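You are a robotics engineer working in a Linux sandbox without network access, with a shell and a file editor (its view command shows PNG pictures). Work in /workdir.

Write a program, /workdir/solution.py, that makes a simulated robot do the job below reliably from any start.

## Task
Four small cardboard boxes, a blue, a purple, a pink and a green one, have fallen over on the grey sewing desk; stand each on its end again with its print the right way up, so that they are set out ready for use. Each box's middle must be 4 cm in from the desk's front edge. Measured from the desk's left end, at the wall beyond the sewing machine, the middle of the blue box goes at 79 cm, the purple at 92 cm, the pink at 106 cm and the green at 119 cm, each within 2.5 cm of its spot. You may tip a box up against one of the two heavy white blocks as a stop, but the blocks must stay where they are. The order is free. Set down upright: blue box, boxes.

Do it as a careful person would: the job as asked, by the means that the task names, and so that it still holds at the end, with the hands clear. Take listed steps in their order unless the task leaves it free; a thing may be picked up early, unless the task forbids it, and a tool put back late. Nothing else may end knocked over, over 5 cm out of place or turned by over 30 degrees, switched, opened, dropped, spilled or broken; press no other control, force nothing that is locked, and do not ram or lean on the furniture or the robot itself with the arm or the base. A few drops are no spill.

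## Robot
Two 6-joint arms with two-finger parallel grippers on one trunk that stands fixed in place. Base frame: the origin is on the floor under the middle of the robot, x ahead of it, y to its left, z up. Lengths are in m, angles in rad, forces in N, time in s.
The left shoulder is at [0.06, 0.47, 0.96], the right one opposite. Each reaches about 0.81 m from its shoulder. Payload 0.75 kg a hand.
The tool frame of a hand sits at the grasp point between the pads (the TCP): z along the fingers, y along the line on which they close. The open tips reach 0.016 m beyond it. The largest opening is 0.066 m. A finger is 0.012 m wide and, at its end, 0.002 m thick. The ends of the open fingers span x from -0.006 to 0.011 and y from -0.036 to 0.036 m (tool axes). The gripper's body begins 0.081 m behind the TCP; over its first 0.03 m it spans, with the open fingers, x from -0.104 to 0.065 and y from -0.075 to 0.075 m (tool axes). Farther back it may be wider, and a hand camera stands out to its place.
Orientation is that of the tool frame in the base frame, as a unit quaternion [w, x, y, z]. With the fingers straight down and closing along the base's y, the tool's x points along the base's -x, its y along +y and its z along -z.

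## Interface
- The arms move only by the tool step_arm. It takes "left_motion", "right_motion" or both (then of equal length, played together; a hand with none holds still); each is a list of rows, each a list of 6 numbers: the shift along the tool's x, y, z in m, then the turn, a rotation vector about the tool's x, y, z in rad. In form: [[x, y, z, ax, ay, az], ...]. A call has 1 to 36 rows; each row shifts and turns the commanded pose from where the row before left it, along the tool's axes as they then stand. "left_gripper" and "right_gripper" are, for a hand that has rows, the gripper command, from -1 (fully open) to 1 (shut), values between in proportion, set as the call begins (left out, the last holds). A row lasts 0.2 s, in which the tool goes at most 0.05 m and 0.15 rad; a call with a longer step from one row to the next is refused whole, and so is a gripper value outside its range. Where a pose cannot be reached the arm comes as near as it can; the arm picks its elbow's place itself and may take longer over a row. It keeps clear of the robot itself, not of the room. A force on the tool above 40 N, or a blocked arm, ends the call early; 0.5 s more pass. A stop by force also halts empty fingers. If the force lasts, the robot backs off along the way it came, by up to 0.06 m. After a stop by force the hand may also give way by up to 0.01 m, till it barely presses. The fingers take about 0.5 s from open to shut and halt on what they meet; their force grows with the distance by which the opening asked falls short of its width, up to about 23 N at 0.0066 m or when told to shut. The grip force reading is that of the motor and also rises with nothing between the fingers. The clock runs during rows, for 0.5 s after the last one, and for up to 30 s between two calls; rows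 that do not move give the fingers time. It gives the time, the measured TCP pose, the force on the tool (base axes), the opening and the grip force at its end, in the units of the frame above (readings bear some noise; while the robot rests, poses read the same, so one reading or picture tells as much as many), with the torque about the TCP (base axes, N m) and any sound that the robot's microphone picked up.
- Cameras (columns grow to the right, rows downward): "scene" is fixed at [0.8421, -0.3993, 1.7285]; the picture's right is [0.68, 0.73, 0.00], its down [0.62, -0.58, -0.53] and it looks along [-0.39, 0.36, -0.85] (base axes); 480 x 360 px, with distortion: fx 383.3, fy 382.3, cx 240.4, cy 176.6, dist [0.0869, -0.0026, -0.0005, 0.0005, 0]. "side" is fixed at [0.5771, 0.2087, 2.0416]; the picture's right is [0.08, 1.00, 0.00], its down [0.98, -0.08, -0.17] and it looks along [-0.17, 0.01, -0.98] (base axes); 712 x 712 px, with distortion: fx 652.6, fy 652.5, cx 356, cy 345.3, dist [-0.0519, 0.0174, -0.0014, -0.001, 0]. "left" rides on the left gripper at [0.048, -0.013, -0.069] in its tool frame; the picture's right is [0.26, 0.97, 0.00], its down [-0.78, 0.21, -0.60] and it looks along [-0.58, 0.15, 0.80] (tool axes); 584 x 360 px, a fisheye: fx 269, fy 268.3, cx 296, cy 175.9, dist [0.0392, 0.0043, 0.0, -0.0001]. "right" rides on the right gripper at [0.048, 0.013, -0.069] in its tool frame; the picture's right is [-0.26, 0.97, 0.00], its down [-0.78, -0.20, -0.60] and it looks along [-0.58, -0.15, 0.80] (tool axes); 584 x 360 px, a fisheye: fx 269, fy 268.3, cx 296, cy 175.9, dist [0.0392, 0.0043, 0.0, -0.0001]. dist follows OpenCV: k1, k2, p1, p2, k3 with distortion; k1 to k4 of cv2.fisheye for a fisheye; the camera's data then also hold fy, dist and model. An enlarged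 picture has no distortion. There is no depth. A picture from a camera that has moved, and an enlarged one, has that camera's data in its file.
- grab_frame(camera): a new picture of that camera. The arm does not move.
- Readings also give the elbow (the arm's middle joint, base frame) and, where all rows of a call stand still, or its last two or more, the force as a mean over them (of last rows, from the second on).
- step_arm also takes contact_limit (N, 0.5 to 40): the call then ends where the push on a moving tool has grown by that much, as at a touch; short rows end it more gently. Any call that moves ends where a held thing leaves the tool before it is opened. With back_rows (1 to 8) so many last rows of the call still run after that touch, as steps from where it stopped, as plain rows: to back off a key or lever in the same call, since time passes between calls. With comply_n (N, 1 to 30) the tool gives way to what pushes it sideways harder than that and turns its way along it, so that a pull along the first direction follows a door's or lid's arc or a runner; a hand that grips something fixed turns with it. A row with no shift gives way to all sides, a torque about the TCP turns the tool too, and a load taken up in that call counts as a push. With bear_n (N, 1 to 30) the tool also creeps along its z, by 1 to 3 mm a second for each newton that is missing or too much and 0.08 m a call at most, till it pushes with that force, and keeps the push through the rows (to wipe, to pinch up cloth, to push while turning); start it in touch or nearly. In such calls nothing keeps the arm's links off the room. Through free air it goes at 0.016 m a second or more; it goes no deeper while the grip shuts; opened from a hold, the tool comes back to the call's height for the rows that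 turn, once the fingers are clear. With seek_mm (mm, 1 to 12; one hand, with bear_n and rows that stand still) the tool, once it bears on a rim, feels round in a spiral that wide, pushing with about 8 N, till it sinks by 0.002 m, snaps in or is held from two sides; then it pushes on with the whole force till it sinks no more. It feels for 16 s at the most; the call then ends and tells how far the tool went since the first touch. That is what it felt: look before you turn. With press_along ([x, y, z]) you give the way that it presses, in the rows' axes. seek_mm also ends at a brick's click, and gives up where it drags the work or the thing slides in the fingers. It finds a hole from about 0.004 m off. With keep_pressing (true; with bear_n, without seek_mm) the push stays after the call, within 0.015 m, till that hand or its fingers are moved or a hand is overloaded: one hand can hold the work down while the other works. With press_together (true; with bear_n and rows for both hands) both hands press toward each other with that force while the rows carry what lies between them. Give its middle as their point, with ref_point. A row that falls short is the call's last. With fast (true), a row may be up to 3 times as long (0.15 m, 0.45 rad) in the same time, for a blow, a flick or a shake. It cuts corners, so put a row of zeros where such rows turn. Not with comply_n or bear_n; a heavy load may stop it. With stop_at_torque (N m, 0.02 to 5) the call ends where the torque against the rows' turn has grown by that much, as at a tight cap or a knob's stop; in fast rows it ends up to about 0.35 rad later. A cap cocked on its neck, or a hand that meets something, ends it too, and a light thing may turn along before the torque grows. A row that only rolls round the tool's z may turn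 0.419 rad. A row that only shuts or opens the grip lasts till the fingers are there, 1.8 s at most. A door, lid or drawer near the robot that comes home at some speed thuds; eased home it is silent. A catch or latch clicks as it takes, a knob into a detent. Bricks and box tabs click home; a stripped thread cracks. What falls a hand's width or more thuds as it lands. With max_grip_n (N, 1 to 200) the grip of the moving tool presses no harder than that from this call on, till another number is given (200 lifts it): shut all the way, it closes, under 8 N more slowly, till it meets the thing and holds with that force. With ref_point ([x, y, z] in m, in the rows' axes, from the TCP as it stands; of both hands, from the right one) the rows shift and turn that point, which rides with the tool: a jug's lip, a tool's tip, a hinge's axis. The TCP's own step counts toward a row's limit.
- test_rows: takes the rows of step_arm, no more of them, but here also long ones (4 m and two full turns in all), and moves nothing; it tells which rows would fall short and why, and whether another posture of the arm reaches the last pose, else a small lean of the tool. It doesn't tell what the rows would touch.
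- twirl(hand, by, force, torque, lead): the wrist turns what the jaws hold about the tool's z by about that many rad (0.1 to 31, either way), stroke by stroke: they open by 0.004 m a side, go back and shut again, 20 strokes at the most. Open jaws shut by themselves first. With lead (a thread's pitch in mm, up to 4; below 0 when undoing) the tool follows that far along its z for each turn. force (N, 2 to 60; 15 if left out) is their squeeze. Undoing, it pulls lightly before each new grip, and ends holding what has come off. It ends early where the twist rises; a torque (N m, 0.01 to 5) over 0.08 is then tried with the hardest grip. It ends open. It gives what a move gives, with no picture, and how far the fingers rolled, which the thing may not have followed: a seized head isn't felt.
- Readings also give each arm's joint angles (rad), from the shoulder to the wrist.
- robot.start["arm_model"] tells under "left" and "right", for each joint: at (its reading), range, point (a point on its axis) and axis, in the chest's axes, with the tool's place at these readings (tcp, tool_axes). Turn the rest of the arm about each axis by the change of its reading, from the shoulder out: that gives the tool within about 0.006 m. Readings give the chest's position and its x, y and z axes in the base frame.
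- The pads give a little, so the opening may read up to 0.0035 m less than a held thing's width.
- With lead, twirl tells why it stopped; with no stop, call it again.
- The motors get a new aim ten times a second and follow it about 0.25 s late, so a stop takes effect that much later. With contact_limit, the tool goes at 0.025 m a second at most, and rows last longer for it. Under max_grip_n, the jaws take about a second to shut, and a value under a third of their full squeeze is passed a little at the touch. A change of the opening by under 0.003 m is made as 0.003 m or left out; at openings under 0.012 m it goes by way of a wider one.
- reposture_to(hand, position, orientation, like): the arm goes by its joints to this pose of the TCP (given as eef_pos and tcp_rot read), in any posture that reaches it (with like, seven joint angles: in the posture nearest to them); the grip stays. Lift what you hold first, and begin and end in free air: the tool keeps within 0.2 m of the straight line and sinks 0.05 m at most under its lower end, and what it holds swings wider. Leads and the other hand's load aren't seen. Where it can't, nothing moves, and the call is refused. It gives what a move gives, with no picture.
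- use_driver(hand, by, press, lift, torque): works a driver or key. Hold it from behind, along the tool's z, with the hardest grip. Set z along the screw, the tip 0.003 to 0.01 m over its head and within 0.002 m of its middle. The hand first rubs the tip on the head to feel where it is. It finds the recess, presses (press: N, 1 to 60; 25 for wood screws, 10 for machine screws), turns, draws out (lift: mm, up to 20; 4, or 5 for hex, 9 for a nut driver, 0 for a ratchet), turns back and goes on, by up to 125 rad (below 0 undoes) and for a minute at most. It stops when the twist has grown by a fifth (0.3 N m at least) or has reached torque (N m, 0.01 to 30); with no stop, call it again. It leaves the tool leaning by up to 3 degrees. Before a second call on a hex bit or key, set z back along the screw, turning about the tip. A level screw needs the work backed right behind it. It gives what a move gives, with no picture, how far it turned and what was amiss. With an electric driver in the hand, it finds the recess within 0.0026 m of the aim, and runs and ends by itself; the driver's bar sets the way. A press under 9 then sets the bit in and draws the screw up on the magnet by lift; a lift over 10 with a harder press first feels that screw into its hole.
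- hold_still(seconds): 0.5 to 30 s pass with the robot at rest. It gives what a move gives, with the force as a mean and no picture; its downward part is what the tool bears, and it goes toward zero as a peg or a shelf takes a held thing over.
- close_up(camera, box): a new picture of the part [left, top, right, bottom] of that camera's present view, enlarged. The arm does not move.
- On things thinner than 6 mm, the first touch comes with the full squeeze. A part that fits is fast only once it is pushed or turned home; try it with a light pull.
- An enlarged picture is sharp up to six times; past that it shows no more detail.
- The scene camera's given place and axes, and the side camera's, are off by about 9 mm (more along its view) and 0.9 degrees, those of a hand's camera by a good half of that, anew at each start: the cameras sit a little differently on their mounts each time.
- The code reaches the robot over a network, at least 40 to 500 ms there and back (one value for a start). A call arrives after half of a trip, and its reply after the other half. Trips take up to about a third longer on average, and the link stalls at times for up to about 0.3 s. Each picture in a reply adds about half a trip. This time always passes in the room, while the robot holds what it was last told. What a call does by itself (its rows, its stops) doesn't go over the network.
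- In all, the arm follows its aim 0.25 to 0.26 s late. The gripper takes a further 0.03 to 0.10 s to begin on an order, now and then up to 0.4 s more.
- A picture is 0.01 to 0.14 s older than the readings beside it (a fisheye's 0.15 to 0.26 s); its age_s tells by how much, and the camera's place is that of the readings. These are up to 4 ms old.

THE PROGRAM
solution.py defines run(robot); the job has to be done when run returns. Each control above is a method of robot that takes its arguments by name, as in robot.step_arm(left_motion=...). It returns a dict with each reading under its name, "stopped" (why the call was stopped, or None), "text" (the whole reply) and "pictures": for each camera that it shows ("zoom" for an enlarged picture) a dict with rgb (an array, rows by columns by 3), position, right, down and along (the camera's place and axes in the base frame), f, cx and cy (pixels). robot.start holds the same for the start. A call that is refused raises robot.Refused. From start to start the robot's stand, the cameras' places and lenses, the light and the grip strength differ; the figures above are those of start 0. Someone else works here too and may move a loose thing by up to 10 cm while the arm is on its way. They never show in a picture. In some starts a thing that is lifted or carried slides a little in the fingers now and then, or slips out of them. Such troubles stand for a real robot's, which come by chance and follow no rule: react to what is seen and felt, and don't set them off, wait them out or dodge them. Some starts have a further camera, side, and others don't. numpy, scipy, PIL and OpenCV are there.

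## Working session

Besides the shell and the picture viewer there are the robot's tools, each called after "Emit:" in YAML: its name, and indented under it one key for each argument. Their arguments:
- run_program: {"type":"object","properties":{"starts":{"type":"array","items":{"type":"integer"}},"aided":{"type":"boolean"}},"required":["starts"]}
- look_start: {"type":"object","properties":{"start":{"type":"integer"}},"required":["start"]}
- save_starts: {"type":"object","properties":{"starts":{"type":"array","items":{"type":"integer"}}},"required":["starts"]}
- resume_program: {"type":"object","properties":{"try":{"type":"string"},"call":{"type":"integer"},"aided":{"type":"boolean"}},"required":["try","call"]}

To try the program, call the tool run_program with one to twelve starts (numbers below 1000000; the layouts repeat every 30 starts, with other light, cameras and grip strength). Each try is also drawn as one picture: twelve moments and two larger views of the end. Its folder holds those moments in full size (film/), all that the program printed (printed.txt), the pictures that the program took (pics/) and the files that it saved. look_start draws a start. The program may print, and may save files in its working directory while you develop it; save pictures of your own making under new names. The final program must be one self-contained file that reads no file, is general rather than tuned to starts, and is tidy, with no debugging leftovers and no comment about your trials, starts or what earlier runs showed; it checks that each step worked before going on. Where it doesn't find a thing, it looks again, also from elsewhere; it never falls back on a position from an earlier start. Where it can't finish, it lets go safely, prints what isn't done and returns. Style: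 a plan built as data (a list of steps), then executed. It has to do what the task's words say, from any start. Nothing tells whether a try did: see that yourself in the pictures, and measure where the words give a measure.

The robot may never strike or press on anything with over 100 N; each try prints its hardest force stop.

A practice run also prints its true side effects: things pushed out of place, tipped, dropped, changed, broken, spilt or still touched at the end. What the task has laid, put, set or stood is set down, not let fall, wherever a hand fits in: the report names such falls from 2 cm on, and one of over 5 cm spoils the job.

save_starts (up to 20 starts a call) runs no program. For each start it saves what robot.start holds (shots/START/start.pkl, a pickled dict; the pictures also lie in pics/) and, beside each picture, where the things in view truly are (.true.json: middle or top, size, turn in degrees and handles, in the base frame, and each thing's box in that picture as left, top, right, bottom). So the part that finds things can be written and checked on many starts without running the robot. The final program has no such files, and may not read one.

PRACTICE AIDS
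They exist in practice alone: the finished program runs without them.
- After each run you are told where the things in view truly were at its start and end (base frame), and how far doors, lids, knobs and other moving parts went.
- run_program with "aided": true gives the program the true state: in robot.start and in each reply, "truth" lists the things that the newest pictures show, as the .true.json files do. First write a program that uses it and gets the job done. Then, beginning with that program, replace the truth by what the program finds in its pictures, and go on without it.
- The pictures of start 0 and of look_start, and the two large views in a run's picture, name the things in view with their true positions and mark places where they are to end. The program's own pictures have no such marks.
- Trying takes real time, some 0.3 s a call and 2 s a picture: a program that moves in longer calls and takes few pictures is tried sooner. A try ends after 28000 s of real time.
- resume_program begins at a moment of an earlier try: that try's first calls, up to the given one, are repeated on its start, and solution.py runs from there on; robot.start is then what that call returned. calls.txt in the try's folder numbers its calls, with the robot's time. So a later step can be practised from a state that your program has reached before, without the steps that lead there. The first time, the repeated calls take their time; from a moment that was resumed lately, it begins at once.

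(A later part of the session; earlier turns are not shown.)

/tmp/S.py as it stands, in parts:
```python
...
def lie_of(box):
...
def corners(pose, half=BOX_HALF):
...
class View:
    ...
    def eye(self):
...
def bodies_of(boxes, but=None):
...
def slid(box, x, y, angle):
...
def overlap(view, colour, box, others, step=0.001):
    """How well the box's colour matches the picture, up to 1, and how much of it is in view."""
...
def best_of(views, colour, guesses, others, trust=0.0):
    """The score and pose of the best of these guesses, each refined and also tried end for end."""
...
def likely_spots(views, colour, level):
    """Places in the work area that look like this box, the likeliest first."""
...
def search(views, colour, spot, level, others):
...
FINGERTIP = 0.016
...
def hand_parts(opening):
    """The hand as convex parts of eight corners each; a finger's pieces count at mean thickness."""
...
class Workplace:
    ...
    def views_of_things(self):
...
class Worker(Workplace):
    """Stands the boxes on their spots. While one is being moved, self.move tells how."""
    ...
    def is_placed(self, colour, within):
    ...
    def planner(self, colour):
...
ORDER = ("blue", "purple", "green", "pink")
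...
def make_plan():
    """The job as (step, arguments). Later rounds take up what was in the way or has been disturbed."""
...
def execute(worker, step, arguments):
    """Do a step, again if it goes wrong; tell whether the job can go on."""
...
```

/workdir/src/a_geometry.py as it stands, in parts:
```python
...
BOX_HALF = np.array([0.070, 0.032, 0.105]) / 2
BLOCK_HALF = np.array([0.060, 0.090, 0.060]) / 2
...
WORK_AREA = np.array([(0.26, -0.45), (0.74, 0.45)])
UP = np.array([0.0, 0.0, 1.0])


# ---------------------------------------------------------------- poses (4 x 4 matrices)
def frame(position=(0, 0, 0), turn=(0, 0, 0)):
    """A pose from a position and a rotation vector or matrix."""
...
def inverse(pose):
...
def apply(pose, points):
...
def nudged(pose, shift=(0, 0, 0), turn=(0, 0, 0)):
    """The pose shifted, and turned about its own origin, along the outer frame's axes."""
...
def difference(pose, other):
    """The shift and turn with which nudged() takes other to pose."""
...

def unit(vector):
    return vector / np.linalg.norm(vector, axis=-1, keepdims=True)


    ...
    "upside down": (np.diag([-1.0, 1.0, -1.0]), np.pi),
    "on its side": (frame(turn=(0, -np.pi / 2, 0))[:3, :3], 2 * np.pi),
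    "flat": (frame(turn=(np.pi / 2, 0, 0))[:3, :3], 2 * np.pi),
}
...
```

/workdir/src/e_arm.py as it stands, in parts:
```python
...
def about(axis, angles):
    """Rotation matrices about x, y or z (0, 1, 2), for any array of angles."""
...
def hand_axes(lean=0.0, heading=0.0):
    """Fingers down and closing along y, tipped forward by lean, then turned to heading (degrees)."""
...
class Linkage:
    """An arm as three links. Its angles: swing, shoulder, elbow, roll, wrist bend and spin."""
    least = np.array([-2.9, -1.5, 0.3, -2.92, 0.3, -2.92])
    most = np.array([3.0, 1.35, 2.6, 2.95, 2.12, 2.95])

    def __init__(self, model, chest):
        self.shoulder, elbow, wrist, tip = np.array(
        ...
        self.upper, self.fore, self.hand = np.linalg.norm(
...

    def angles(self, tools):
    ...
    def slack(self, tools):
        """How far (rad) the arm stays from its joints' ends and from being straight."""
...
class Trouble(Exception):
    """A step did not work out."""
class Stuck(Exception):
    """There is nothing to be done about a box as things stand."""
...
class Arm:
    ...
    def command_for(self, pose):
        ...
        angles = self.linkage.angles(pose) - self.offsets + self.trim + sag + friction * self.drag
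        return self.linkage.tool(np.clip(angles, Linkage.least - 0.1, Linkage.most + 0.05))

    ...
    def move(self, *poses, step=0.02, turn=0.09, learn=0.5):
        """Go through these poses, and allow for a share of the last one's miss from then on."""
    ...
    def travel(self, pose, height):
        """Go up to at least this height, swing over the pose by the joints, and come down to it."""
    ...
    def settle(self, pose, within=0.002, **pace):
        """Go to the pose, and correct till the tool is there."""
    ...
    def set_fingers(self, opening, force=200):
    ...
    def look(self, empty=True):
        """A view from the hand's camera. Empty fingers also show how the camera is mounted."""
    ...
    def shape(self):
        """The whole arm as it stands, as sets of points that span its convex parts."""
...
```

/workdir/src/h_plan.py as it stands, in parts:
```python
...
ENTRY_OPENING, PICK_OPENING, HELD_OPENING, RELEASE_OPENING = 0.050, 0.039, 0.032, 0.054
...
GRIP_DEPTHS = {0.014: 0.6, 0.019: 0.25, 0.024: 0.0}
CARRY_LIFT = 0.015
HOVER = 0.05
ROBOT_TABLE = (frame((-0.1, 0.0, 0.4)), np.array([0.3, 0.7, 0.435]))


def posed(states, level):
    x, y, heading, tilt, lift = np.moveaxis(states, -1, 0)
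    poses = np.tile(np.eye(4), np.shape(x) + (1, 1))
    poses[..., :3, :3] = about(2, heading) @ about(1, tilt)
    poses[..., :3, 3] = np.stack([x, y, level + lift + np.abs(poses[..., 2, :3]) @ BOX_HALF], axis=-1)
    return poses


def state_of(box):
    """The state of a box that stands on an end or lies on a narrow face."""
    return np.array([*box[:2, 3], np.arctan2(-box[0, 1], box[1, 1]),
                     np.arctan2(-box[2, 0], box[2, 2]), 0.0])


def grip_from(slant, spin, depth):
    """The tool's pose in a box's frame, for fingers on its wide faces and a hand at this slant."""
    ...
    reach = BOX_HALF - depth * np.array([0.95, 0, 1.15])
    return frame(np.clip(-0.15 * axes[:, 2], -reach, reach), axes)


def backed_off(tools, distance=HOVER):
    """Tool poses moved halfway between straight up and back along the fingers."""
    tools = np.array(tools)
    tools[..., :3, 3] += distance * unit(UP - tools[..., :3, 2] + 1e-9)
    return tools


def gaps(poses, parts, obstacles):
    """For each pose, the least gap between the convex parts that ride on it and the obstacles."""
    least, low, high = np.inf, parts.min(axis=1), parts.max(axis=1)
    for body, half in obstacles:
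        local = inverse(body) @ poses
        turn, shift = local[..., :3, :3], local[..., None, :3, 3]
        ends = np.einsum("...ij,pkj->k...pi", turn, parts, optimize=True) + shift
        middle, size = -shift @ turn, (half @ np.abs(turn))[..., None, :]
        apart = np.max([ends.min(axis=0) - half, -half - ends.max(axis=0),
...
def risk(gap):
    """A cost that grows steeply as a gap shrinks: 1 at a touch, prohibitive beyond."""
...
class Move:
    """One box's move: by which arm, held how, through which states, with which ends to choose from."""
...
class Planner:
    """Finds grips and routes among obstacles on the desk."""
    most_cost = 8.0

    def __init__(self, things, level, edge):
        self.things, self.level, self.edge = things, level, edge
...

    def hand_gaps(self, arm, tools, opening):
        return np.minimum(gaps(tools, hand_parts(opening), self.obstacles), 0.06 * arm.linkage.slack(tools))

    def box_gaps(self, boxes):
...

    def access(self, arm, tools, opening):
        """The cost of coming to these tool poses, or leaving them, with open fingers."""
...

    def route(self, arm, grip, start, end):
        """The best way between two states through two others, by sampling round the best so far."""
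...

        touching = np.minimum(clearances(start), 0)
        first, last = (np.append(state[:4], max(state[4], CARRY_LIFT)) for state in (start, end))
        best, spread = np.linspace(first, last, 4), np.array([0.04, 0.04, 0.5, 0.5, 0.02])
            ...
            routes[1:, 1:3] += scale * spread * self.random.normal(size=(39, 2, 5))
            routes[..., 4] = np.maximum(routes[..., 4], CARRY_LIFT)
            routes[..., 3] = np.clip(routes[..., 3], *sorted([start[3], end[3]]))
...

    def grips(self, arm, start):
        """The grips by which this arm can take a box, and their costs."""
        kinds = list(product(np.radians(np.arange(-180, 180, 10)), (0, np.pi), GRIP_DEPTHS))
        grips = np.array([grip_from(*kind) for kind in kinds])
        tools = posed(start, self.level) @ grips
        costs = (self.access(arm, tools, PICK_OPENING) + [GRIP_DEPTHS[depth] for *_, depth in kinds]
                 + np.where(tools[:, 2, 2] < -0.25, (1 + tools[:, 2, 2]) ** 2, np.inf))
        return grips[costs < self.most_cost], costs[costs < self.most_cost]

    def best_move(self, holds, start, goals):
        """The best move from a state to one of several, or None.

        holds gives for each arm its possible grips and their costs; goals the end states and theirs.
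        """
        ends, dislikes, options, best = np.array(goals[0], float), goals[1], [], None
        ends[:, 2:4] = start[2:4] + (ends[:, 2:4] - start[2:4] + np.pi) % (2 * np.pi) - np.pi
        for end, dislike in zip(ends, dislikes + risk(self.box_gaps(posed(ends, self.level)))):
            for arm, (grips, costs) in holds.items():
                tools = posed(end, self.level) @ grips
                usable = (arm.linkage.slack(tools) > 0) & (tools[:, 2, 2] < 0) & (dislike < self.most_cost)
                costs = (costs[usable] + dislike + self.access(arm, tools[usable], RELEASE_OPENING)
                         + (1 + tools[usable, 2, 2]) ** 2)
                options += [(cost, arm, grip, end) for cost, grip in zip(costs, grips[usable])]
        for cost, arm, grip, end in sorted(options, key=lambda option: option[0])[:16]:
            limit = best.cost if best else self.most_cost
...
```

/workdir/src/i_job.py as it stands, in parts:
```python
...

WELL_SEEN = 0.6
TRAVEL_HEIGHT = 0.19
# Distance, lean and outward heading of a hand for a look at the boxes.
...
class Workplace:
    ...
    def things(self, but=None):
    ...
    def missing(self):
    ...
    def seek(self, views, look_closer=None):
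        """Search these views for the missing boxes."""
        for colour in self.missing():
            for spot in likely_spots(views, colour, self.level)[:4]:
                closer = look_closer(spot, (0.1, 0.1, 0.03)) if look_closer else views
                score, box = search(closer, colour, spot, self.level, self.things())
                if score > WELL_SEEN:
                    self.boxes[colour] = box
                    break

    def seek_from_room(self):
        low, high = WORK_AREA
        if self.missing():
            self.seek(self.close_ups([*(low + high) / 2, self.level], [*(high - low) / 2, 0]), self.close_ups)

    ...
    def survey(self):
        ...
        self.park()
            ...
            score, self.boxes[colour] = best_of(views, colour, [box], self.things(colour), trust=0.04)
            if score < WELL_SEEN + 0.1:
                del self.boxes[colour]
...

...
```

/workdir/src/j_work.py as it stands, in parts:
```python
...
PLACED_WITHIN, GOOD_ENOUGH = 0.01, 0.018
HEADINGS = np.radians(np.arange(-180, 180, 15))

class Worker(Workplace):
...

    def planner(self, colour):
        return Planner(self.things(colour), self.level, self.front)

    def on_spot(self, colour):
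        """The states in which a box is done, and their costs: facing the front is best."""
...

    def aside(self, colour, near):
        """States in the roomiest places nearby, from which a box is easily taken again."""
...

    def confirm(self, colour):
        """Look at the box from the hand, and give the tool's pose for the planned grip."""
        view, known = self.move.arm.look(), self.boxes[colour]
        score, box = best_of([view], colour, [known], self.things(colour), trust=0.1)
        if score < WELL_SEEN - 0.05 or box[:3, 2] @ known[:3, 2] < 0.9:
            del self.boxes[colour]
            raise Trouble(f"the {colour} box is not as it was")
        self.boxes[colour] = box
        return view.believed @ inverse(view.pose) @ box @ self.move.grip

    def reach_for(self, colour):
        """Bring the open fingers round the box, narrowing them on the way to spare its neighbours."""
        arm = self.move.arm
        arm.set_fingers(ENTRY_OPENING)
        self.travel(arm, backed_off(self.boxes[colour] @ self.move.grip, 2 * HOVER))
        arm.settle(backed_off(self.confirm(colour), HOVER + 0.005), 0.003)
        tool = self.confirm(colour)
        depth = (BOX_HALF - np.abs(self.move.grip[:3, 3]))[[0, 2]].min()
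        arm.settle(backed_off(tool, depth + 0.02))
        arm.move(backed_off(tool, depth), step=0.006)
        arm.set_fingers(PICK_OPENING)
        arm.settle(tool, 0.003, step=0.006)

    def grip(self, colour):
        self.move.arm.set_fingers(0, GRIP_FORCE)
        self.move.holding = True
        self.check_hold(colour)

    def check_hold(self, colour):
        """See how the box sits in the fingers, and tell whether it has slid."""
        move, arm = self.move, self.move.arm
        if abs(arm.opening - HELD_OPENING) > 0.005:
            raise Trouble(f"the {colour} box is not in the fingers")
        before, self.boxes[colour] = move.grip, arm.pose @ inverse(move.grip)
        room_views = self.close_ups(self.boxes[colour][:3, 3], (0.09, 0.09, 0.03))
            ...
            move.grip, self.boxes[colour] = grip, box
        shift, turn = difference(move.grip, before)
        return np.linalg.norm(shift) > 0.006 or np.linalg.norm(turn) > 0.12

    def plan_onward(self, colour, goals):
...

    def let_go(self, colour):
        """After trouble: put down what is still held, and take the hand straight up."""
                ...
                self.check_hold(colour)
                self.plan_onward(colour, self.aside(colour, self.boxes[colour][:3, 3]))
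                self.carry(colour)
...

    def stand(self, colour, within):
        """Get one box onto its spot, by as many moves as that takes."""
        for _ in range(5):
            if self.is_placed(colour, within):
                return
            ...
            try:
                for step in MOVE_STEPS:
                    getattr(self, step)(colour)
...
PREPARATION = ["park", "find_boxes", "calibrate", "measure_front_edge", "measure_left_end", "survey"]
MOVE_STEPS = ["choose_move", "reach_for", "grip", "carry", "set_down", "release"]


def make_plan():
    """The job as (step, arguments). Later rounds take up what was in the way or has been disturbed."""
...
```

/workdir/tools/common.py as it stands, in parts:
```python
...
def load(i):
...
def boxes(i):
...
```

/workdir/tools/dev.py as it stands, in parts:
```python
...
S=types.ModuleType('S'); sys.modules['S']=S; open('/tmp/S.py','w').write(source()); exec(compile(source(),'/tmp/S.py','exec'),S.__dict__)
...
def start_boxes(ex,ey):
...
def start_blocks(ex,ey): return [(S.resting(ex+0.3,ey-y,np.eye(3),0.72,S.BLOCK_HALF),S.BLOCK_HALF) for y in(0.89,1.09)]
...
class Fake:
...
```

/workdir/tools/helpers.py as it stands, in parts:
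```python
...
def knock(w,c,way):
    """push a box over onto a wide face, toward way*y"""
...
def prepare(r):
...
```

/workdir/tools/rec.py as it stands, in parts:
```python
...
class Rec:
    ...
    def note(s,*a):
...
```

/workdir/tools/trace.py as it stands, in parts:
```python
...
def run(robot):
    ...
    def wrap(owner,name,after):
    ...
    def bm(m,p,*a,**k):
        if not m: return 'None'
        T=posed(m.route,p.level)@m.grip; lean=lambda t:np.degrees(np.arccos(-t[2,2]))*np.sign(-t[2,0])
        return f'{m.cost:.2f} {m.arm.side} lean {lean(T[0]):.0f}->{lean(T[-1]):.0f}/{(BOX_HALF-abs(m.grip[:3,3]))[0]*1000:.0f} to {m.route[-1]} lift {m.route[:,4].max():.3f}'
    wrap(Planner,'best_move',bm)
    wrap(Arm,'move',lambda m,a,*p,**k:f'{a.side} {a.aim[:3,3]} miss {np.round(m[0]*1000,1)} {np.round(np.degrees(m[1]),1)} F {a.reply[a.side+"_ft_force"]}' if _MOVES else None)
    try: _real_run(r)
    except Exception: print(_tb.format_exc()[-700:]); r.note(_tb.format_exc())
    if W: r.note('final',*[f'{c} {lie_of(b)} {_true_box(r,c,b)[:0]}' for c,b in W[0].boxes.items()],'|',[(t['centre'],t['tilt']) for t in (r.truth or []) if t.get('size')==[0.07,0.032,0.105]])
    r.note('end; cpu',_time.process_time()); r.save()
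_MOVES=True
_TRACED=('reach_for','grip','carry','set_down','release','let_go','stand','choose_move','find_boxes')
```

```bash
cd /workdir && cat > tools/t_moved.py <<'E'
import sys; sys.path.insert(0,'/workdir/tools')
from dev import *
import io,contextlib
st=pickle.load(open('/workdir/shots/0/start.pkl','rb'))
W=S.Worker(Fake(st))
class Sim(S.Worker):
    def __init__(s): s.__dict__.update(W.__dict__); s.log=[]
    def survey(s):
        if s.pending and len(s.log)>=s.pending[0]: s.disturb()
    def disturb(s):
        c=s.pending[1]; s.pending=None; rng=s.rng
        for _ in range(300):
            a=rng.uniform(0,2*np.pi); d=rng.uniform(0.03,0.1); turn=rng.uniform(-TURN,TURN)
            if c in s.boxes:
                b=S.slid(s.boxes[c],d*np.cos(a),d*np.sin(a),turn)
                if s.planner(c).box_gaps(b)>GAP: s.boxes[c]=b; s.what=f'{c}@{len(s.log)} {S.lie_of(b)[:4]} x{b[0,3]-s.front:.3f} y{b[1,3]-s.left_end+1.04:.3f} h{np.degrees(S.state_of(b)[2]):.0f}'; return
            else:
                b=S.slid(s.blocks[c],d*np.cos(a),d*np.sin(a),turn)
                if S.gaps(b,S.corners(np.eye(4),S.BLOCK_HALF)[None],S.bodies_of(s.boxes)+[(s.blocks[1-c],S.BLOCK_HALF)])>GAP: s.blocks[c]=b; s.what=f'block{c}@{len(s.log)} x{b[0,3]-s.front:.3f} y{b[1,3]-s.left_end+1.04:.3f}'; return
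    def reach_for(s,c): pass
    grip=carry=set_down=reach_for
    def release(s,c):
        s.boxes[c]=S.posed(s.move.route[-1],s.level); s.log.append((c,s.move.cost,s.is_placed(c,0.01)))
    def park(s): pass
TURN=0.6; GAP=0.012
def case(k):
    rng=np.random.default_rng(k); ex,ey=[(0.34,1.04),(0.29,1.04),(0.29,0.99)][k%3]
    w=Sim(); w.rng=rng; w.front,w.slant,w.left_end=ex,0,ey; w.boxes=start_boxes(ex,ey); w.blocks=[b for b,_ in start_blocks(ex,ey)]
    who=int(rng.integers(5)); w.pending=(int(rng.integers(who+1)),S.ORDER[who]) if who<4 else (int(rng.integers(3)),int(rng.integers(2)))
    w.what='-'; w.survey(); t=time.time()
    with contextlib.redirect_stdout(io.StringIO()):
        for step,args in S.make_plan()[len(S.PREPARATION):]: S.execute(w,step,args)
    ok=all(w.is_placed(c,0.01) for c in S.ORDER); top=max([c for _,c,_ in w.log]+[0])
    return k,ok,top,len(w.log),f'{k} {"ok " if ok else "FAIL"} L{k%3} {w.what} | '+' '.join(f'{c[:2]}{cost:.1f}{"" if p else "*"}' for c,cost,p in w.log)+f' {time.time()-t:.0f}s'
if __name__=='__main__':
    import multiprocessing as mp
    ks=range(int(sys.argv[1]),int(sys.argv[2])) if len(sys.argv)==3 else [int(x) for x in sys.argv[1].split(',')]
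    with mp.Pool(2) as p: R=p.map(case,ks,1)
    for k,ok,top,n,txt in R:
        if not ok or top>4 or n>5 or len(sys.argv)==2: print(txt[:170])
    print('ok',sum(r[1] for r in R),'of',len(R),'costly',sum(r[2]>4 for r in R),'staged',sum(r[3]>4 for r in R))
E
OMP_NUM_THREADS=1 OPENBLAS_NUM_THREADS=1 timeout 570 python3 tools/t_moved.py 0 100
```

```text
4 ok  L1 pink@3 on i x0.102 y-0.027 h-29 | bl2.7 pu1.1 gr2.0 pi6.4 5s
5 ok  L2 pink@3 on i x0.173 y-0.058 h-4 | bl2.7 pu1.7 gr2.0 pi4.1 7s
10 ok  L1 pink@3 on i x0.223 y0.065 h-24 | bl2.7 pu1.1 gr2.0 pi4.4 5s
28 FAIL L1 pink@3 on i x0.158 y0.057 h22 | bl2.7 pu1.1 gr2.0 pi1.2* pi0.8* pi0.8* pi0.8* pi0.8* pi0.8* pi0.8* pi0.8* pi0.8* pi0.8* pi0.8* pi0.8* pi0.8* pi0.8* pi0.8* 14s
41 ok  L2 pink@3 on i x0.157 y-0.052 h8 | bl2.7 pu1.7 gr2.0 pi4.3 6s
50 ok  L2 pink@3 on i x0.206 y0.055 h-30 | bl2.7 pu1.7 gr2.0 pi1.5* pi5.4 6s
51 ok  L0 purple@1 on i x0.183 y0.165 h-19 | bl2.7 pu5.4 gr2.0 pi2.5 5s
59 ok  L2 pink@2 on i x0.129 y0.015 h-27 | bl2.7 pu1.7 gr1.0 pi5.2 4s
75 FAIL L0 pink@0 on i x0.244 y0.043 h13 | bl2.7 pu1.4 gr0.9 5s
78 FAIL L0 pink@1 on i x0.151 y0.030 h-8 | bl2.7 pu2.2 gr0.9 pi1.8* pi1.3* pi1.3* pi1.3* pi1.3* pi1.3* pi1.3* pi1.3* pi1.3* pi1.3* pi1.3* pi1.3* pi1.3* pi1.3* pi1.3* 17s
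82 FAIL L1 pink@3 on i x0.120 y0.032 h-19 | bl2.7 pu1.1 gr2.0 pi1.6* pi0.8* pi0.8* pi0.8* pi0.8* pi0.8* pi0.8* pi0.8* pi0.8* pi0.8* pi0.8* pi0.8* pi0.8* pi0.8* pi0.8* 16s
91 ok  L1 pink@1 on i x0.132 y-0.010 h-20 | bl2.7 pu1.1 gr2.1 pi5.0 5s
ok 96 of 100 costly 8 staged 4
```

```bash
cd /workdir && python3 - <<'E'
s=open('src/h_plan.py').read()
a=s.index("    def access("); b=s.index("    def route(")
s=s[:a]+'''    def access(self, arm, states, grips, opening):
        """For each state and grip, the cost of coming or leaving with open fingers."""
        tools = posed(states, self.level)[:, None] @ grips
        usable = (arm.linkage.slack(tools) > 0) & (tools[..., 2, 2] < -0.25)
        tools, costs = tools[usable], np.full(usable.shape, np.inf)
        way = np.array([backed_off(tools, distance) for distance in (0, HOVER / 2, HOVER)])
        costs[usable] = risk(self.hand_gaps(arm, way, opening).min(axis=0)) + (1 + tools[:, 2, 2]) ** 2
        return costs

    def arrival(self, arm, goals, grips):
        """For each of the goals' states and each grip, the cost of leaving the box so."""
        states, dislikes = goals
        dislikes = dislikes + risk(self.box_gaps(posed(states, self.level)))
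        return dislikes[:, None] + self.access(arm, states, grips, RELEASE_OPENING)

    def ease(self, arms, states, goals):
        """For each state, about what a move from there to one of the goals would cost."""
        grips, costs = GRIPS[GRIP_COSTS == 0], []
        for arm in arms:
            finish = self.arrival(arm, goals, grips).min(axis=0)
            good = finish < self.most_cost
            pick = self.access(arm, states, grips[good], PICK_OPENING)
            costs.append((pick + finish[good]).min(axis=1, initial=np.inf))
        return np.min(costs, axis=0) + LEAST_ROUTE_COST

'''+s[b:]
a=s.index("    def grips(")
s=s[:a]+'''    def grips(self, arm, start):
        """The grips by which this arm can take a box, and their costs."""
        costs = self.access(arm, start[None], GRIPS, PICK_OPENING)[0] + GRIP_COSTS
        return GRIPS[costs < self.most_cost], costs[costs < self.most_cost]

    def best_move(self, holds, start, goals):
        """The best move from a state to one of several, or None.

        holds gives for each arm its possible grips and their costs; goals the end states and theirs.
        """
        ends, options, best = goals[0].copy(), [], None
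        ends[:, 2:4] = start[2:4] + (ends[:, 2:4] - start[2:4] + np.pi) % (2 * np.pi) - np.pi
        for arm, (grips, costs) in holds.items():
            costs = costs + self.arrival(arm, goals, grips)
            options += [(costs[end, grip], arm, grips[grip], ends[end])
                        for end, grip in np.argwhere(costs < self.most_cost)]
        for cost, arm, grip, end in sorted(options, key=lambda option: option[0])[:24]:
            limit = best.cost if best else self.most_cost
            if cost + LEAST_ROUTE_COST < limit:
                move = self.route(arm, grip, start, end)
                move.cost, move.goals = move.cost + cost, goals
                best = move if move.cost < limit else best
        return best
'''
s=s.replace('''def backed_off(''','''GRIP_KINDS = list(product(np.radians(np.arange(-180, 180, 10)), (0, np.pi), GRIP_DEPTHS))
GRIPS = np.array([grip_from(*kind) for kind in GRIP_KINDS])
GRIP_COSTS = np.array([GRIP_DEPTHS[depth] for *_, depth in GRIP_KINDS])


def backed_off(''')
s=s.replace("HOVER = 0.05\n","HOVER = 0.05\nLEAST_ROUTE_COST = 0.6\n")
open('src/h_plan.py','w').write(s)

s=open('src/j_work.py').read()
a=s.index("    def aside("); b=s.index("    def confirm(")
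s=s[:a]+'''    def aside(self, colour):
        """Free states nearby, each at the cost of getting the box from there onto its spot."""
        planner, near = self.planner(colour), self.boxes[colour][:2, 3]
        states = np.array(list(product(self.front + np.arange(0.08, 0.21, 0.04),
                                       near[1] + np.arange(-0.12, 0.13, 0.04),
                                       HEADINGS[::2], (0, -np.pi / 2, np.pi / 2), [0])))
        states = states[planner.box_gaps(posed(states, self.level)) > 0.015]
        costs = np.minimum(planner.ease(self.arms, states, self.on_spot(colour)), RISKY)
        return states, costs + np.linalg.norm(states[:, :2] - near, axis=1)

    def choose_move(self, colour):
        """Plan a move to the box's spot or, where that is safer, to a better place to start from."""
        if lie_of(self.boxes[colour]) == "flat":
            raise Stuck(f"the {colour} box lies flat")
        planner, start = self.planner(colour), state_of(self.boxes[colour])
        holds = {arm: planner.grips(arm, start) for arm in self.arms}
        moves = [planner.best_move(holds, start, self.on_spot(colour))]
        if not moves[0] or moves[0].cost > RISKY:
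            states, costs = self.aside(colour)
            useful = (costs < RISKY) & (np.abs(states - start).max(axis=1) > 0.03)
            moves.append(planner.best_move(holds, start, (states[useful], costs[useful])))
        if not any(moves):
            raise Stuck(f"there is no way to move the {colour} box")
        self.move = min(filter(None, moves), key=lambda move: move.cost)

'''+s[b:]
s=s.replace("self.aside(colour, self.boxes[colour][:3, 3])","self.aside(colour)")
s=s.replace("HEADINGS = ","RISKY = 4.0\nHEADINGS = ",1)
open('src/j_work.py','w').write(s)

s=open('src/i_job.py').read()
old=s[s.index("        for colour in self.missing():\n            for spot in likely"):s.index("    def seek_from_room")]
s=s.replace(old,'''        for colour in self.missing():
            best = WELL_SEEN
            for spot in likely_spots(views, colour, self.level)[:4]:
                closer = look_closer(spot, (0.1, 0.1, 0.03)) if look_closer else views
                score, box = search(closer, colour, spot, self.level, self.things(colour))
                if score > best:
                    best, self.boxes[colour] = score, box
                if best > BEYOND_DOUBT:
                    break

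''').replace("WELL_SEEN = 0.6\n","WELL_SEEN, BEYOND_DOUBT = 0.6, 0.72\n").replace("WELL_SEEN + 0.1","BEYOND_DOUBT")
open('src/i_job.py','w').write(s)
E
OMP_NUM_THREADS=1 OPENBLAS_NUM_THREADS=1 timeout 570 python3 tools/t_moved.py 4,5,10,28,41,50,51,59,75,78,82,91,0,1,2
```

```text
4 ok  L1 pink@3 on i x0.102 y-0.027 h-29 | bl2.7 pu1.1 gr2.0 pi2.1* pi0.5 11s
5 ok  L2 pink@3 on i x0.173 y-0.058 h-4 | bl2.7 pu1.7 gr2.0 pi1.6* pi0.4 12s
10 ok  L1 pink@3 on i x0.223 y0.065 h-24 | bl2.7 pu1.1 gr2.0 pi2.2* pi0.6 14s
28 ok  L1 pink@3 on i x0.158 y0.057 h22 | bl2.7 pu1.1 gr2.0 pi2.6* pi0.6 10s
41 ok  L2 pink@3 on i x0.157 y-0.052 h8 | bl2.7 pu1.7 gr2.0 pi2.0* pi0.5 13s
50 ok  L2 pink@3 on i x0.206 y0.055 h-30 | bl2.7 pu1.7 gr2.0 pi2.0* pi0.8 11s
51 ok  L0 purple@1 on i x0.183 y0.165 h-19 | bl2.7 pu1.7* pu1.3 gr2.0 pi2.5 12s
59 ok  L2 pink@2 on i x0.129 y0.015 h-27 | bl2.7 pu1.7 gr1.0 pi2.8* pi1.7 12s
75 FAIL L0 pink@0 on i x0.244 y0.043 h13 | bl2.7 pu1.4 gr0.9 8s
78 ok  L0 pink@1 on i x0.151 y0.030 h-8 | bl2.7 pu2.2 gr0.9 pi2.6* pi0.8 13s
82 ok  L1 pink@3 on i x0.120 y0.032 h-19 | bl2.7 pu1.1 gr2.0 pi2.7* pi2.2 13s
91 ok  L1 pink@1 on i x0.132 y-0.010 h-20 | bl2.7 pu1.1 gr2.1 pi1.9* pi0.6 10s
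0 ok  L0 block1@1 x0.330 y-0.042 | bl2.7 pu1.4 gr2.0 pi2.5 10s
1 ok  L1 green@1 on i x0.200 y-0.148 h-12 | bl2.7 pu1.1 gr0.8 pi2.1 6s
2 ok  L2 block0@0 x0.314 y0.116 | bl2.7 pu1.7 gr2.0 pi1.7 9s
ok 14 of 15 costly 0 staged 11
```

```bash
cd /workdir && cat > /tmp/a.py <<'E'
import sys; sys.path.insert(0,'tools')
from t_moved import *
ex,ey=0.34,1.04
w=Sim(); w.front,w.slant,w.left_end=ex,0,ey; w.blocks=[b for b,_ in start_blocks(ex,ey)]
w.boxes={c:S.posed(np.array([*w.spot(c),np.pi/2,0,0]),0.72) for c in S.ORDER}
start=np.array([ex+0.244,0.043,np.radians(13),-np.pi/2,0]); w.boxes['pink']=S.posed(start,0.72); P=w.planner('pink')
for arm in w.arms:
    T=w.boxes['pink']@S.GRIPS; ok=T[:,2,2]<-0.25
    for k in np.flatnonzero(ok&(S.GRIP_COSTS==0.6))[::2]:
        t=T[k]; print(arm.side,np.degrees(S.GRIP_KINDS[k][:2]).round(),arm.linkage.angles(t).round(2),round(float(S.gaps(t,S.hand_parts(0.039),P.obstacles))*1000),P.access(arm,start[None],S.GRIPS[k:k+1],0.039).round(1))
E
python3 /tmp/a.py | awk 'NR%1==0' | cut -c1-110
```

```text
left [20.  0.] [-1.    1.47  0.6   1.41  1.11 -1.98] 14 [[inf]]
left [30.  0.] [-0.98  1.42  0.61  1.2   1.05 -1.82] 29 [[inf]]
left [40.  0.] [-0.95  1.39  0.56  0.97  1.03 -1.63] 42 [[inf]]
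left [50.  0.] [-0.91  1.4   0.45  0.72  1.08 -1.42] 41 [[inf]]
left [60.  0.] [-0.86  1.48  0.22  0.49  1.22 -1.21] 40 [[inf]]
left [70.  0.] [-0.82  1.46  0.2   0.31  1.31 -1.1 ] 40 [[inf]]
left [80.  0.] [-0.76  1.45  0.2   0.15  1.4  -1.  ] 26 [[inf]]
left [90.  0.] [-0.68  1.45  0.2   0.    1.49 -0.91] 15 [[inf]]
left [100.   0.] [-0.62  1.45  0.2  -0.13  1.6  -0.84] 15 [[inf]]
left [110.   0.] [-0.57  1.47  0.2  -0.25  1.72 -0.81] 12 [[inf]]
left [120.   0.] [-0.54  1.49  0.2  -0.37  1.83 -0.8 ] 10 [[inf]]
left [130.   0.] [-0.52  1.51  0.2  -0.49  1.94 -0.8 ] 4 [[inf]]
left [140.   0.] [-0.5   1.54  0.2  -0.61  2.05 -0.82] 1 [[inf]]
left [150.   0.] [-0.48  1.57  0.2  -0.74  2.15 -0.86] -4 [[inf]]
left [160.   0.] [-0.47  1.61  0.2  -0.88  2.24 -0.92] -25 [[inf]]
right [20.  0.] [ 0.99  1.42  0.73 -1.7   0.71  2.05] 14 [[inf]]
right [30.  0.] [ 0.97  1.38  0.68 -1.33  0.65  1.71] 29 [[inf]]
right [40.  0.] [ 0.95  1.39  0.55 -0.92  0.69  1.3 ] 42 [[inf]]
right [50.  0.] [ 0.92  1.48  0.29 -0.56  0.88  0.94] 41 [[inf]]
right [60.  0.] [ 0.89  1.49  0.2  -0.36  1.05  0.78] 40 [[inf]]
right [70.  0.] [ 0.86  1.47  0.2  -0.22  1.2   0.68] 40 [[inf]]
right [80.  0.] [ 0.82  1.45  0.2  -0.1   1.34  0.61] 26 [[inf]]
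right [90.  0.] [ 0.77  1.45  0.2  -0.    1.49  0.55] 15 [[inf]]
right [100.   0.] [0.73 1.45 0.2  0.08 1.64 0.51] 15 [[inf]]
right [110.   0.] [0.71 1.47 0.2  0.16 1.78 0.49] 12 [[inf]]
right [120.   0.] [0.69 1.48 0.2  0.24 1.92 0.49] 10 [[inf]]
right [130.   0.] [0.68 1.51 0.2  0.32 2.06 0.51] 4 [[inf]]
right [140.   0.] [0.67 1.53 0.2  0.41 2.19 0.54] 1 [[inf]]
right [150.   0.] [0.66 1.56 0.2  0.51 2.32 0.59] -4 [[inf]]
right [160.   0.] [0.65 1.59 0.2  0.63 2.43 0.66] -25 [[inf]]
```

```bash
cd /workdir && python3 - <<'E'
s=open('src/e_arm.py').read()
s=s.replace('''    least = np.array([-2.9, -1.5, 0.3, -2.92, 0.3, -2.92])
    most = np.array([3.0, 1.35, 2.6, 2.95, 2.12, 2.95])
''','''    # The ranges within which moves are planned, and what the joints have to spare beyond them.
    least = np.array([-2.9, -1.5, 0.3, -2.92, 0.3, -2.92])
    most = np.array([2.9, 1.38, 2.6, 2.92, 2.12, 2.92])
    spare = np.array([0.1, 0.03, 0.08, 0.11, 0.06, 0.11])
''')
s=s.replace("np.clip(angles, Linkage.least - 0.1, Linkage.most + 0.05)","np.clip(angles, Linkage.least - Linkage.spare, Linkage.most + Linkage.spare)")
open('src/e_arm.py','w').write(s)
s=open('tools/t_moved.py').read()
s=s.replace("TURN=0.6;","import os; TURN=float(os.environ.get('TURN',0.6));")
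open('tools/t_moved.py','w').write(s)
E
export OMP_NUM_THREADS=1 OPENBLAS_NUM_THREADS=1; timeout 280 python3 tools/t_moved.py 100 160; TURN=3.14 timeout 290 python3 tools/t_moved.py 200 250
```

```text
113 ok  L2 purple@0 on i x0.127 y0.125 h-15 | bl2.1* bl0.8 pu1.5* pu1.5 gr2.0 pi1.7 11s
ok 60 of 60 costly 0 staged 10
209 ok  L2 pink@1 on i x0.164 y0.068 h-20 | bl2.7 pu3.1* pu1.5 gr0.9 pi2.6* pi2.3 13s
247 ok  L1 purple@1 on i x0.196 y0.048 h27 | bl2.7 pu6.6* pu1.0 gr2.0 pi1.9 12s
ok 50 of 50 costly 1 staged 14
```

```bash
cd /workdir && cp -r src /tmp/src_before_flat
python3 - <<'E'
s=open('src/h_plan.py').read()
s=s.replace('''def posed(states, level):
    x, y, heading, tilt, lift = np.moveaxis(states, -1, 0)
    poses = np.tile(np.eye(4), np.shape(x) + (1, 1))
    poses[..., :3, :3] = about(2, heading) @ about(1, tilt)
    poses[..., :3, 3] = np.stack([x, y, level + lift + np.abs(poses[..., 2, :3]) @ BOX_HALF], axis=-1)
    return poses


def state_of(box):
    """The state of a box that stands on an end or lies on a narrow face."""
    return np.array([*box[:2, 3], np.arctan2(-box[0, 1], box[1, 1]),
                     np.arctan2(-box[2, 0], box[2, 2]), 0.0])
''','''def posed(states, level, flat=False):
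    """The poses for these states; a flat box tilts toward a wide face instead of a narrow one."""
    x, y, heading, tilt, lift = np.moveaxis(states, -1, 0)
    poses = np.tile(np.eye(4), np.shape(x) + (1, 1))
    poses[..., :3, :3] = about(2, heading) @ about(1, tilt) @ about(2, -flat * QUARTER)
    poses[..., :3, 3] = np.stack([x, y, level + lift + np.abs(poses[..., 2, :3]) @ BOX_HALF], axis=-1)
    return poses


def state_of(box, flat=False):
    axes = box[:3, :3] @ about(2, flat * QUARTER)
    return np.array([*box[:2, 3], np.arctan2(-axes[0, 1], axes[1, 1]),
                     np.arctan2(-axes[2, 0], axes[2, 2]), 0.0])
''')
s=s.replace('''    return frame(np.clip(-0.15 * axes[:, 2], -reach, reach), axes)

''','''    return frame(np.clip(-0.15 * axes[:, 2], -reach, reach), axes)


def fingertips_at(point, axes):
    return frame(point - FINGERTIP * axes[:, 2], axes)


def tipping(stop, lean, spin):
    """The tool's way while its fingertips push a flat box against a stop and raise its free end.

    stop is a pose at the foot of a block's face, with x into the block.
    """
    angles, presses = np.radians([0, *range(0, 90, 4)]), [-0.025, *np.linspace(0.003, 0.008, 23)]
    tips = [about(1, angle) @ (press - 2 * BOX_HALF[2], 0, 0.02) - (2 * BOX_HALF[1] * np.sin(angle), 0, 0)
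            for angle, press in zip(angles, presses)]
    return stop @ np.array([fingertips_at(tip, hand_axes(lean) @ about(2, spin)) for tip in tips])

''')
s=s.replace('''GRIP_KINDS = list(product(np.radians(np.arange(-180, 180, 10)), (0, np.pi), GRIP_DEPTHS))
GRIPS = np.array([grip_from(*kind) for kind in GRIP_KINDS])
GRIP_COSTS = np.array([GRIP_DEPTHS[depth] for *_, depth in GRIP_KINDS])


''','')
s=s.replace('''    most_cost = 8.0

''','''    most_cost, flat, lifts = 8.0, False, (CARRY_LIFT, 0.15)
    kinds = list(product(np.radians(np.arange(-180, 180, 10)), (0, np.pi), GRIP_DEPTHS))
    all_grips = np.array([grip_from(*kind) for kind in kinds])
    grip_costs = np.array([GRIP_DEPTHS[depth] for *_, depth in kinds])

''')
s=s.replace('''    def hand_gaps(''','''    def posed(self, states):
        return posed(states, self.level, self.flat)

    def hand_gaps(''')
a=s.index("    def hand_gaps(")
s=s[:a]+s[a:].replace("posed(states, self.level)","self.posed(states)").replace("GRIPS","self.all_grips").replace("GRIP_COSTS","self.grip_costs")
s=s.replace("np.append(state[:4], max(state[4], CARRY_LIFT))","np.append(state[:4], max(state[4], self.lifts[0]))")
s=s.replace("np.maximum(routes[..., 4], CARRY_LIFT)","np.clip(routes[..., 4], *self.lifts)")
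s+='''

class FlatPlanner(Planner):
    """Plans for a box that lies flat: too wide to grip, it is slid along under the fingertips."""
    flat, lifts = True, (0.0, 0.0)
    all_grips = np.array([fingertips_at((0, BOX_HALF[1], 0), about(0, -QUARTER) @ hand_axes(*kind))
                          for kind in product((-30, -15, 0, 15, 30), range(0, 360, 30))])
    grip_costs = np.zeros(len(all_grips))

    def stops(self, blocks):
        """Places along the blocks' front faces."""
        stops = []
        for block, quarters, aside in product(blocks, range(4), (-0.02, 0, 0.02)):
            face = block @ frame(turn=(0, 0, quarters * QUARTER))
            if face[0, 0] > 0.7:
                stops.append(face @ frame((-BLOCK_HALF[quarters % 2], aside, -BLOCK_HALF[2])))
        return stops

    @staticmethod
    def before(stops):
        """The states in which the box is ready to be tipped up, foot first or top first."""
        states = [(*apply(stop, (-BOX_HALF[2] - 0.008, 0, 0))[:2], np.arctan2(stop[1, 0], stop[0, 0]) + turn,
                   -QUARTER, 0) for stop in stops for turn in (0, np.pi)]
        return np.reshape(states, (-1, 5))

    def best_tipping(self, arms, stop):
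        """The cost, the arm and the tool's way for tipping the box up against this stop."""
        ways = [(arm, tipping(stop, lean, spin)) for arm, lean, spin in product(arms, (25, 35, 45), (0, np.pi))]
        return min(((risk(self.hand_gaps(arm, way, PICK_OPENING)).max(), arm, way) for arm, way in ways),
                   key=lambda option: option[0])
'''
open('src/h_plan.py','w').write(s)
s=open('src/a_geometry.py').read()
s=s.replace("UP = np.array([0.0, 0.0, 1.0])\n","UP = np.array([0.0, 0.0, 1.0])\nQUARTER = np.pi / 2\n").replace("-np.pi / 2, 0))","-QUARTER, 0))").replace("(np.pi / 2, 0, 0)","(QUARTER, 0, 0)")
open('src/a_geometry.py','w').write(s)

s=open('src/j_work.py').read()
s=s.replace("(0, -np.pi / 2, np.pi / 2)","(0, -QUARTER, QUARTER)")
s=s.replace('''        if lie_of(self.boxes[colour]) == "flat":
            raise Stuck(f"the {colour} box lies flat")
''','')
a=s.index("    def confirm("); b=s.index("    def grip(")
s=s[:a]+'''    def confirm(self, colour):
        """Look at the box from the hand, and give the tool's pose for the planned grip."""
        view, known = self.move.arm.look(), self.boxes[colour]
        score, box = best_of([view], colour, [known], self.things(colour), trust=0.1)
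        if score < WELL_SEEN - 0.05 or not alike(box, known, 0.015):
            raise Trouble(f"the {colour} box is not as it was")
        self.boxes[colour] = box
        return view.believed @ inverse(view.pose) @ box @ self.move.grip

    def confirm_others(self, colour):
        for view, (other, box) in product(self.views_of_things(), self.boxes.items()):
            match, share = overlap(view, other, box, self.things(other))
            if other != colour and share > 0.6 and match < 0.3:
                raise Trouble(f"the {other} box is not where it was")

    def hover(self, colour, opening):
        """Bring the hand over the box, see that all is as planned, and give the pose to go on to."""
        arm = self.move.arm
        arm.set_fingers(opening)
        self.travel(arm, backed_off(self.boxes[colour] @ self.move.grip, 2 * HOVER))
        arm.settle(backed_off(self.confirm(colour), HOVER + 0.005), 0.003)
        self.confirm_others(colour)
        return self.confirm(colour)

    def reach_for(self, colour):
        """Bring the open fingers round the box, narrowing them on the way to spare its neighbours."""
        arm, tool = self.move.arm, self.hover(colour, ENTRY_OPENING)
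        depth = (BOX_HALF - np.abs(self.move.grip[:3, 3]))[[0, 2]].min()
        arm.settle(backed_off(tool, depth + 0.02))
        arm.move(backed_off(tool, depth), step=0.006)
        arm.set_fingers(PICK_OPENING)
        arm.settle(tool, 0.003, step=0.006)

'''+s[b:]
s=s.replace('''    def let_go(''','''    def choose_slide(self, colour):
        """Plan to slide a flat box to a block at which there is room to tip it up."""
        planner = self.planner(colour, FlatPlanner)
        start, stops = state_of(self.boxes[colour], flat=True), planner.stops(self.blocks)
        costs = [planner.best_tipping(self.arms, stop)[0] + top_first for stop in stops for top_first in (0, 2)]
        holds = {arm: planner.grips(arm, start) for arm in self.arms}
        self.move = planner.best_move(holds, start, (planner.before(stops), np.array(costs)))
        if not self.move:
            raise Stuck(f"the {colour} box lies flat and cannot be brought to a block")

    def slide(self, colour):
        """Press lightly on the flat box and take it along its route."""
        move, tool = self.move, self.hover(colour, ENTRY_OPENING)
        move.route[0] = state_of(self.boxes[colour], flat=True)
        states = np.concatenate(np.linspace(move.route[:-1], move.route[1:], 8, axis=1))
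        tools = posed(states, self.level - 0.005, flat=True) @ move.grip
        move.arm.settle(nudged(tool, 0.008 * UP), step=0.008)
        move.arm.move(*tools, step=0.008, turn=0.06, learn=0)
        move.arm.move(nudged(move.arm.aim, HOVER * UP), step=0.008, learn=0)
        self.boxes[colour] = posed(move.route[-1], self.level, flat=True)

    def stop_for(self, colour):
        """The place on a block before which the flat box lies ready, if there is one."""
        planner = self.planner(colour, FlatPlanner)
        for stop in planner.stops(self.blocks):
            if any(alike(self.boxes[colour], ready, 0.014) for ready in planner.posed(planner.before([stop]))):
                return stop
        return None

    def tip_up(self, colour):
        """Push the flat box against its block, and raise its free end till it stands."""
        cost, arm, tools = self.planner(colour, FlatPlanner).best_tipping(self.arms, self.stop_for(colour))
        if cost > RISKY:
            raise Stuck(f"there is no room to tip the {colour} box up")
        self.move = Move(cost, arm, inverse(self.boxes[colour]) @ tools[0], None)
        tools[:, :3, 3] += difference(self.hover(colour, PICK_OPENING), tools[0])[0]
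        arm.settle(tools[0], step=0.008)
        arm.move(*tools[1:], step=0.005, learn=0)
        arm.move(nudged(arm.aim, HOVER * UP), step=0.008, learn=0)
        del self.boxes[colour]

    def let_go(''')
s=s.replace('''    def planner(self, colour):
        return Planner(self.things(colour), self.level, self.front)
''','''    def planner(self, colour, kind=Planner):
        return kind(self.things(colour), self.level, self.front)
''')
s=s.replace('''    def stand(self''','''    def steps_for(self, colour):
        if lie_of(self.boxes[colour]) != "flat":
            return MOVE_STEPS
        return SLIDE_STEPS if self.stop_for(colour) is None else TIP_STEPS

    def stand(self''').replace("for step in MOVE_STEPS:","for step in self.steps_for(colour):").replace("for _ in range(5):\n            if self.is_placed","for _ in range(6):\n            if self.is_placed")
s=s.replace('''"set_down", "release"]
''','''"set_down", "release"]
SLIDE_STEPS = ["choose_slide", "slide"]
TIP_STEPS = ["tip_up"]
''')
open('src/j_work.py','w').write(s)
s=open('src/a_geometry.py').read()
s=s.replace('''def unit(''','''def alike(pose, other, distance):
    """Whether two poses are within this distance, and within a turn to match."""
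    shift, turn = difference(pose, other)
    return np.linalg.norm(shift) < distance and np.linalg.norm(turn) < 16 * distance


def unit(''')
open('src/a_geometry.py','w').write(s)
s=open('src/j_work.py').read()
s=s.replace('''        shift, turn = difference(move.grip, before)
        return np.linalg.norm(shift) > 0.006 or np.linalg.norm(turn) > 0.12
''','''        return not alike(move.grip, before, 0.007)
''')
open('src/j_work.py','w').write(s)
s=open('tools/trace.py').read()
s=s.replace("'find_boxes')","'find_boxes','choose_slide','slide','tip_up')")
s=s.replace("to {m.route[-1]}","to {m.route[-1].round(3).tolist()}").replace("T=posed(m.route,p.level)@m.grip","T=p.posed(m.route)@m.grip")
s=s.replace("    wrap(Planner,'best_move',bm)\n","""    wrap(Planner,'best_move',bm)
    _ov=overlap
    def co(w,c,f=Worker.confirm_others):
        seen=[]; G['overlap']=lambda *a:(seen.append(_ov(*a)),seen[-1])[1]
        try: f(w,c)
        finally: G['overlap']=_ov; r.note('others',' '.join(f'{m:.2f}/{s:.1f}' for m,s in seen))
    Worker.confirm_others=co
""")
open('tools/trace.py','w').write(s)
E
cat > tools/x_flat.py <<'E'

# ---- dev: knock a box flat, then do the job
def _real_run(r):
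    w=prepare(r); rng=np.random.default_rng(int(abs(w.left_end)*1e7))
    c,way=(('blue',1),('green',-1))[int(rng.integers(2))]
    if put(w,c,w.front+rng.uniform(0.11,0.14),w.boxes[c][1,3]+0.03*way,rng.uniform(-15,15),-90):
        w.survey(); knock(w,c,way); w.survey()
    for step,args in make_plan()[len(PREPARATION):]:
        if not execute(w,step,args): break
    w.finish()
E
cat > /tmp/a.py <<'E'
import sys; sys.path.insert(0,'tools')
from t_moved import *
rng=np.random.default_rng(0)
for k in range(12):
    ex,ey=[(0.34,1.04),(0.29,1.04),(0.29,0.99)][k%3]; c=S.ORDER[k%4]
    w=Sim(); w.front,w.slant,w.left_end=ex,0,ey; w.blocks=[b for b,_ in start_blocks(ex,ey)]
    w.boxes={c:S.posed(np.array([*w.spot(c),np.pi/2,0,0]),0.72) for c in S.ORDER}
    while True:
        s=np.array([ex+rng.uniform(0.04,0.18),w.spot(c)[1]+rng.uniform(-.06,.06),rng.uniform(-3,3),-np.pi/2,0]); b=S.posed(s,0.72,True)
        if w.planner(c).box_gaps(b)>0.003: break
    w.boxes[c]=b; assert S.lie_of(b)=='flat' and b[2,1]>0.9 and np.allclose(S.state_of(b,True),s)
    try:
        t=time.time(); w.choose_slide(c); m=w.move; w.boxes[c]=S.posed(m.route[-1],0.72,True); stop=w.stop_for(c); cost,arm,tools=w.planner(c,S.FlatPlanner).best_tipping(w.arms,stop)
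        up=abs(np.sin(m.route[-1][2]/2))<0.5
        w.boxes[c]=S.posed(np.array([*S.apply(stop,(-0.017,0,0))[:2],np.pi/2,0 if up else np.pi,0]),0.72); w.choose_move(c)
        print(k,c,s[:3],f'slide {m.cost:.1f} {m.arm.side}',m.route[-1][:3],f'tip {cost:.1f} {arm.side} move {w.move.cost:.1f} {time.time()-t:.0f}s')
    except S.Stuck as e: print(k,c,s[:3],e)
E
OMP_NUM_THREADS=1 python3 /tmp/a.py
```

```text
0 blue [ 0.469  0.222 -2.754] the blue box lies flat and cannot be brought to a block
1 purple [0.415 0.148 0.262] slide 1.2 left [0.499 0.15  0.   ] tip 0.2 left move 2.1 5s
2 green [ 0.461 -0.162 -2.984] the green box lies flat and cannot be brought to a block
3 pink [ 0.5   -0.076  1.378] there is no way to move the pink box
4 blue [0.355 0.294 0.249] the blue box lies flat and cannot be brought to a block
5 purple [ 0.372  0.061 -2.83 ] slide 1.4 left [0.499 0.1   0.   ] tip 0.2 left move 2.1 6s
6 green [ 0.466 -0.164  2.983] the green box lies flat and cannot be brought to a block
7 pink [0.467 0.002 0.903] slide 1.7 right [ 0.499 -0.05   0.   ] tip 0.2 right move 2.2 6s
8 blue [ 0.426  0.187 -2.189] the blue box lies flat and cannot be brought to a block
9 purple [ 0.481  0.123 -1.139] slide 1.2 left [0.549 0.15  0.   ] tip 0.2 left move 2.2 5s
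10 green [ 0.398 -0.103  2.604] the green box lies flat and cannot be brought to a block
11 pink [ 0.38  -0.061 -1.069] slide 1.3 right [ 0.499 -0.1    0.   ] tip 0.2 right move 2.1 5s
```

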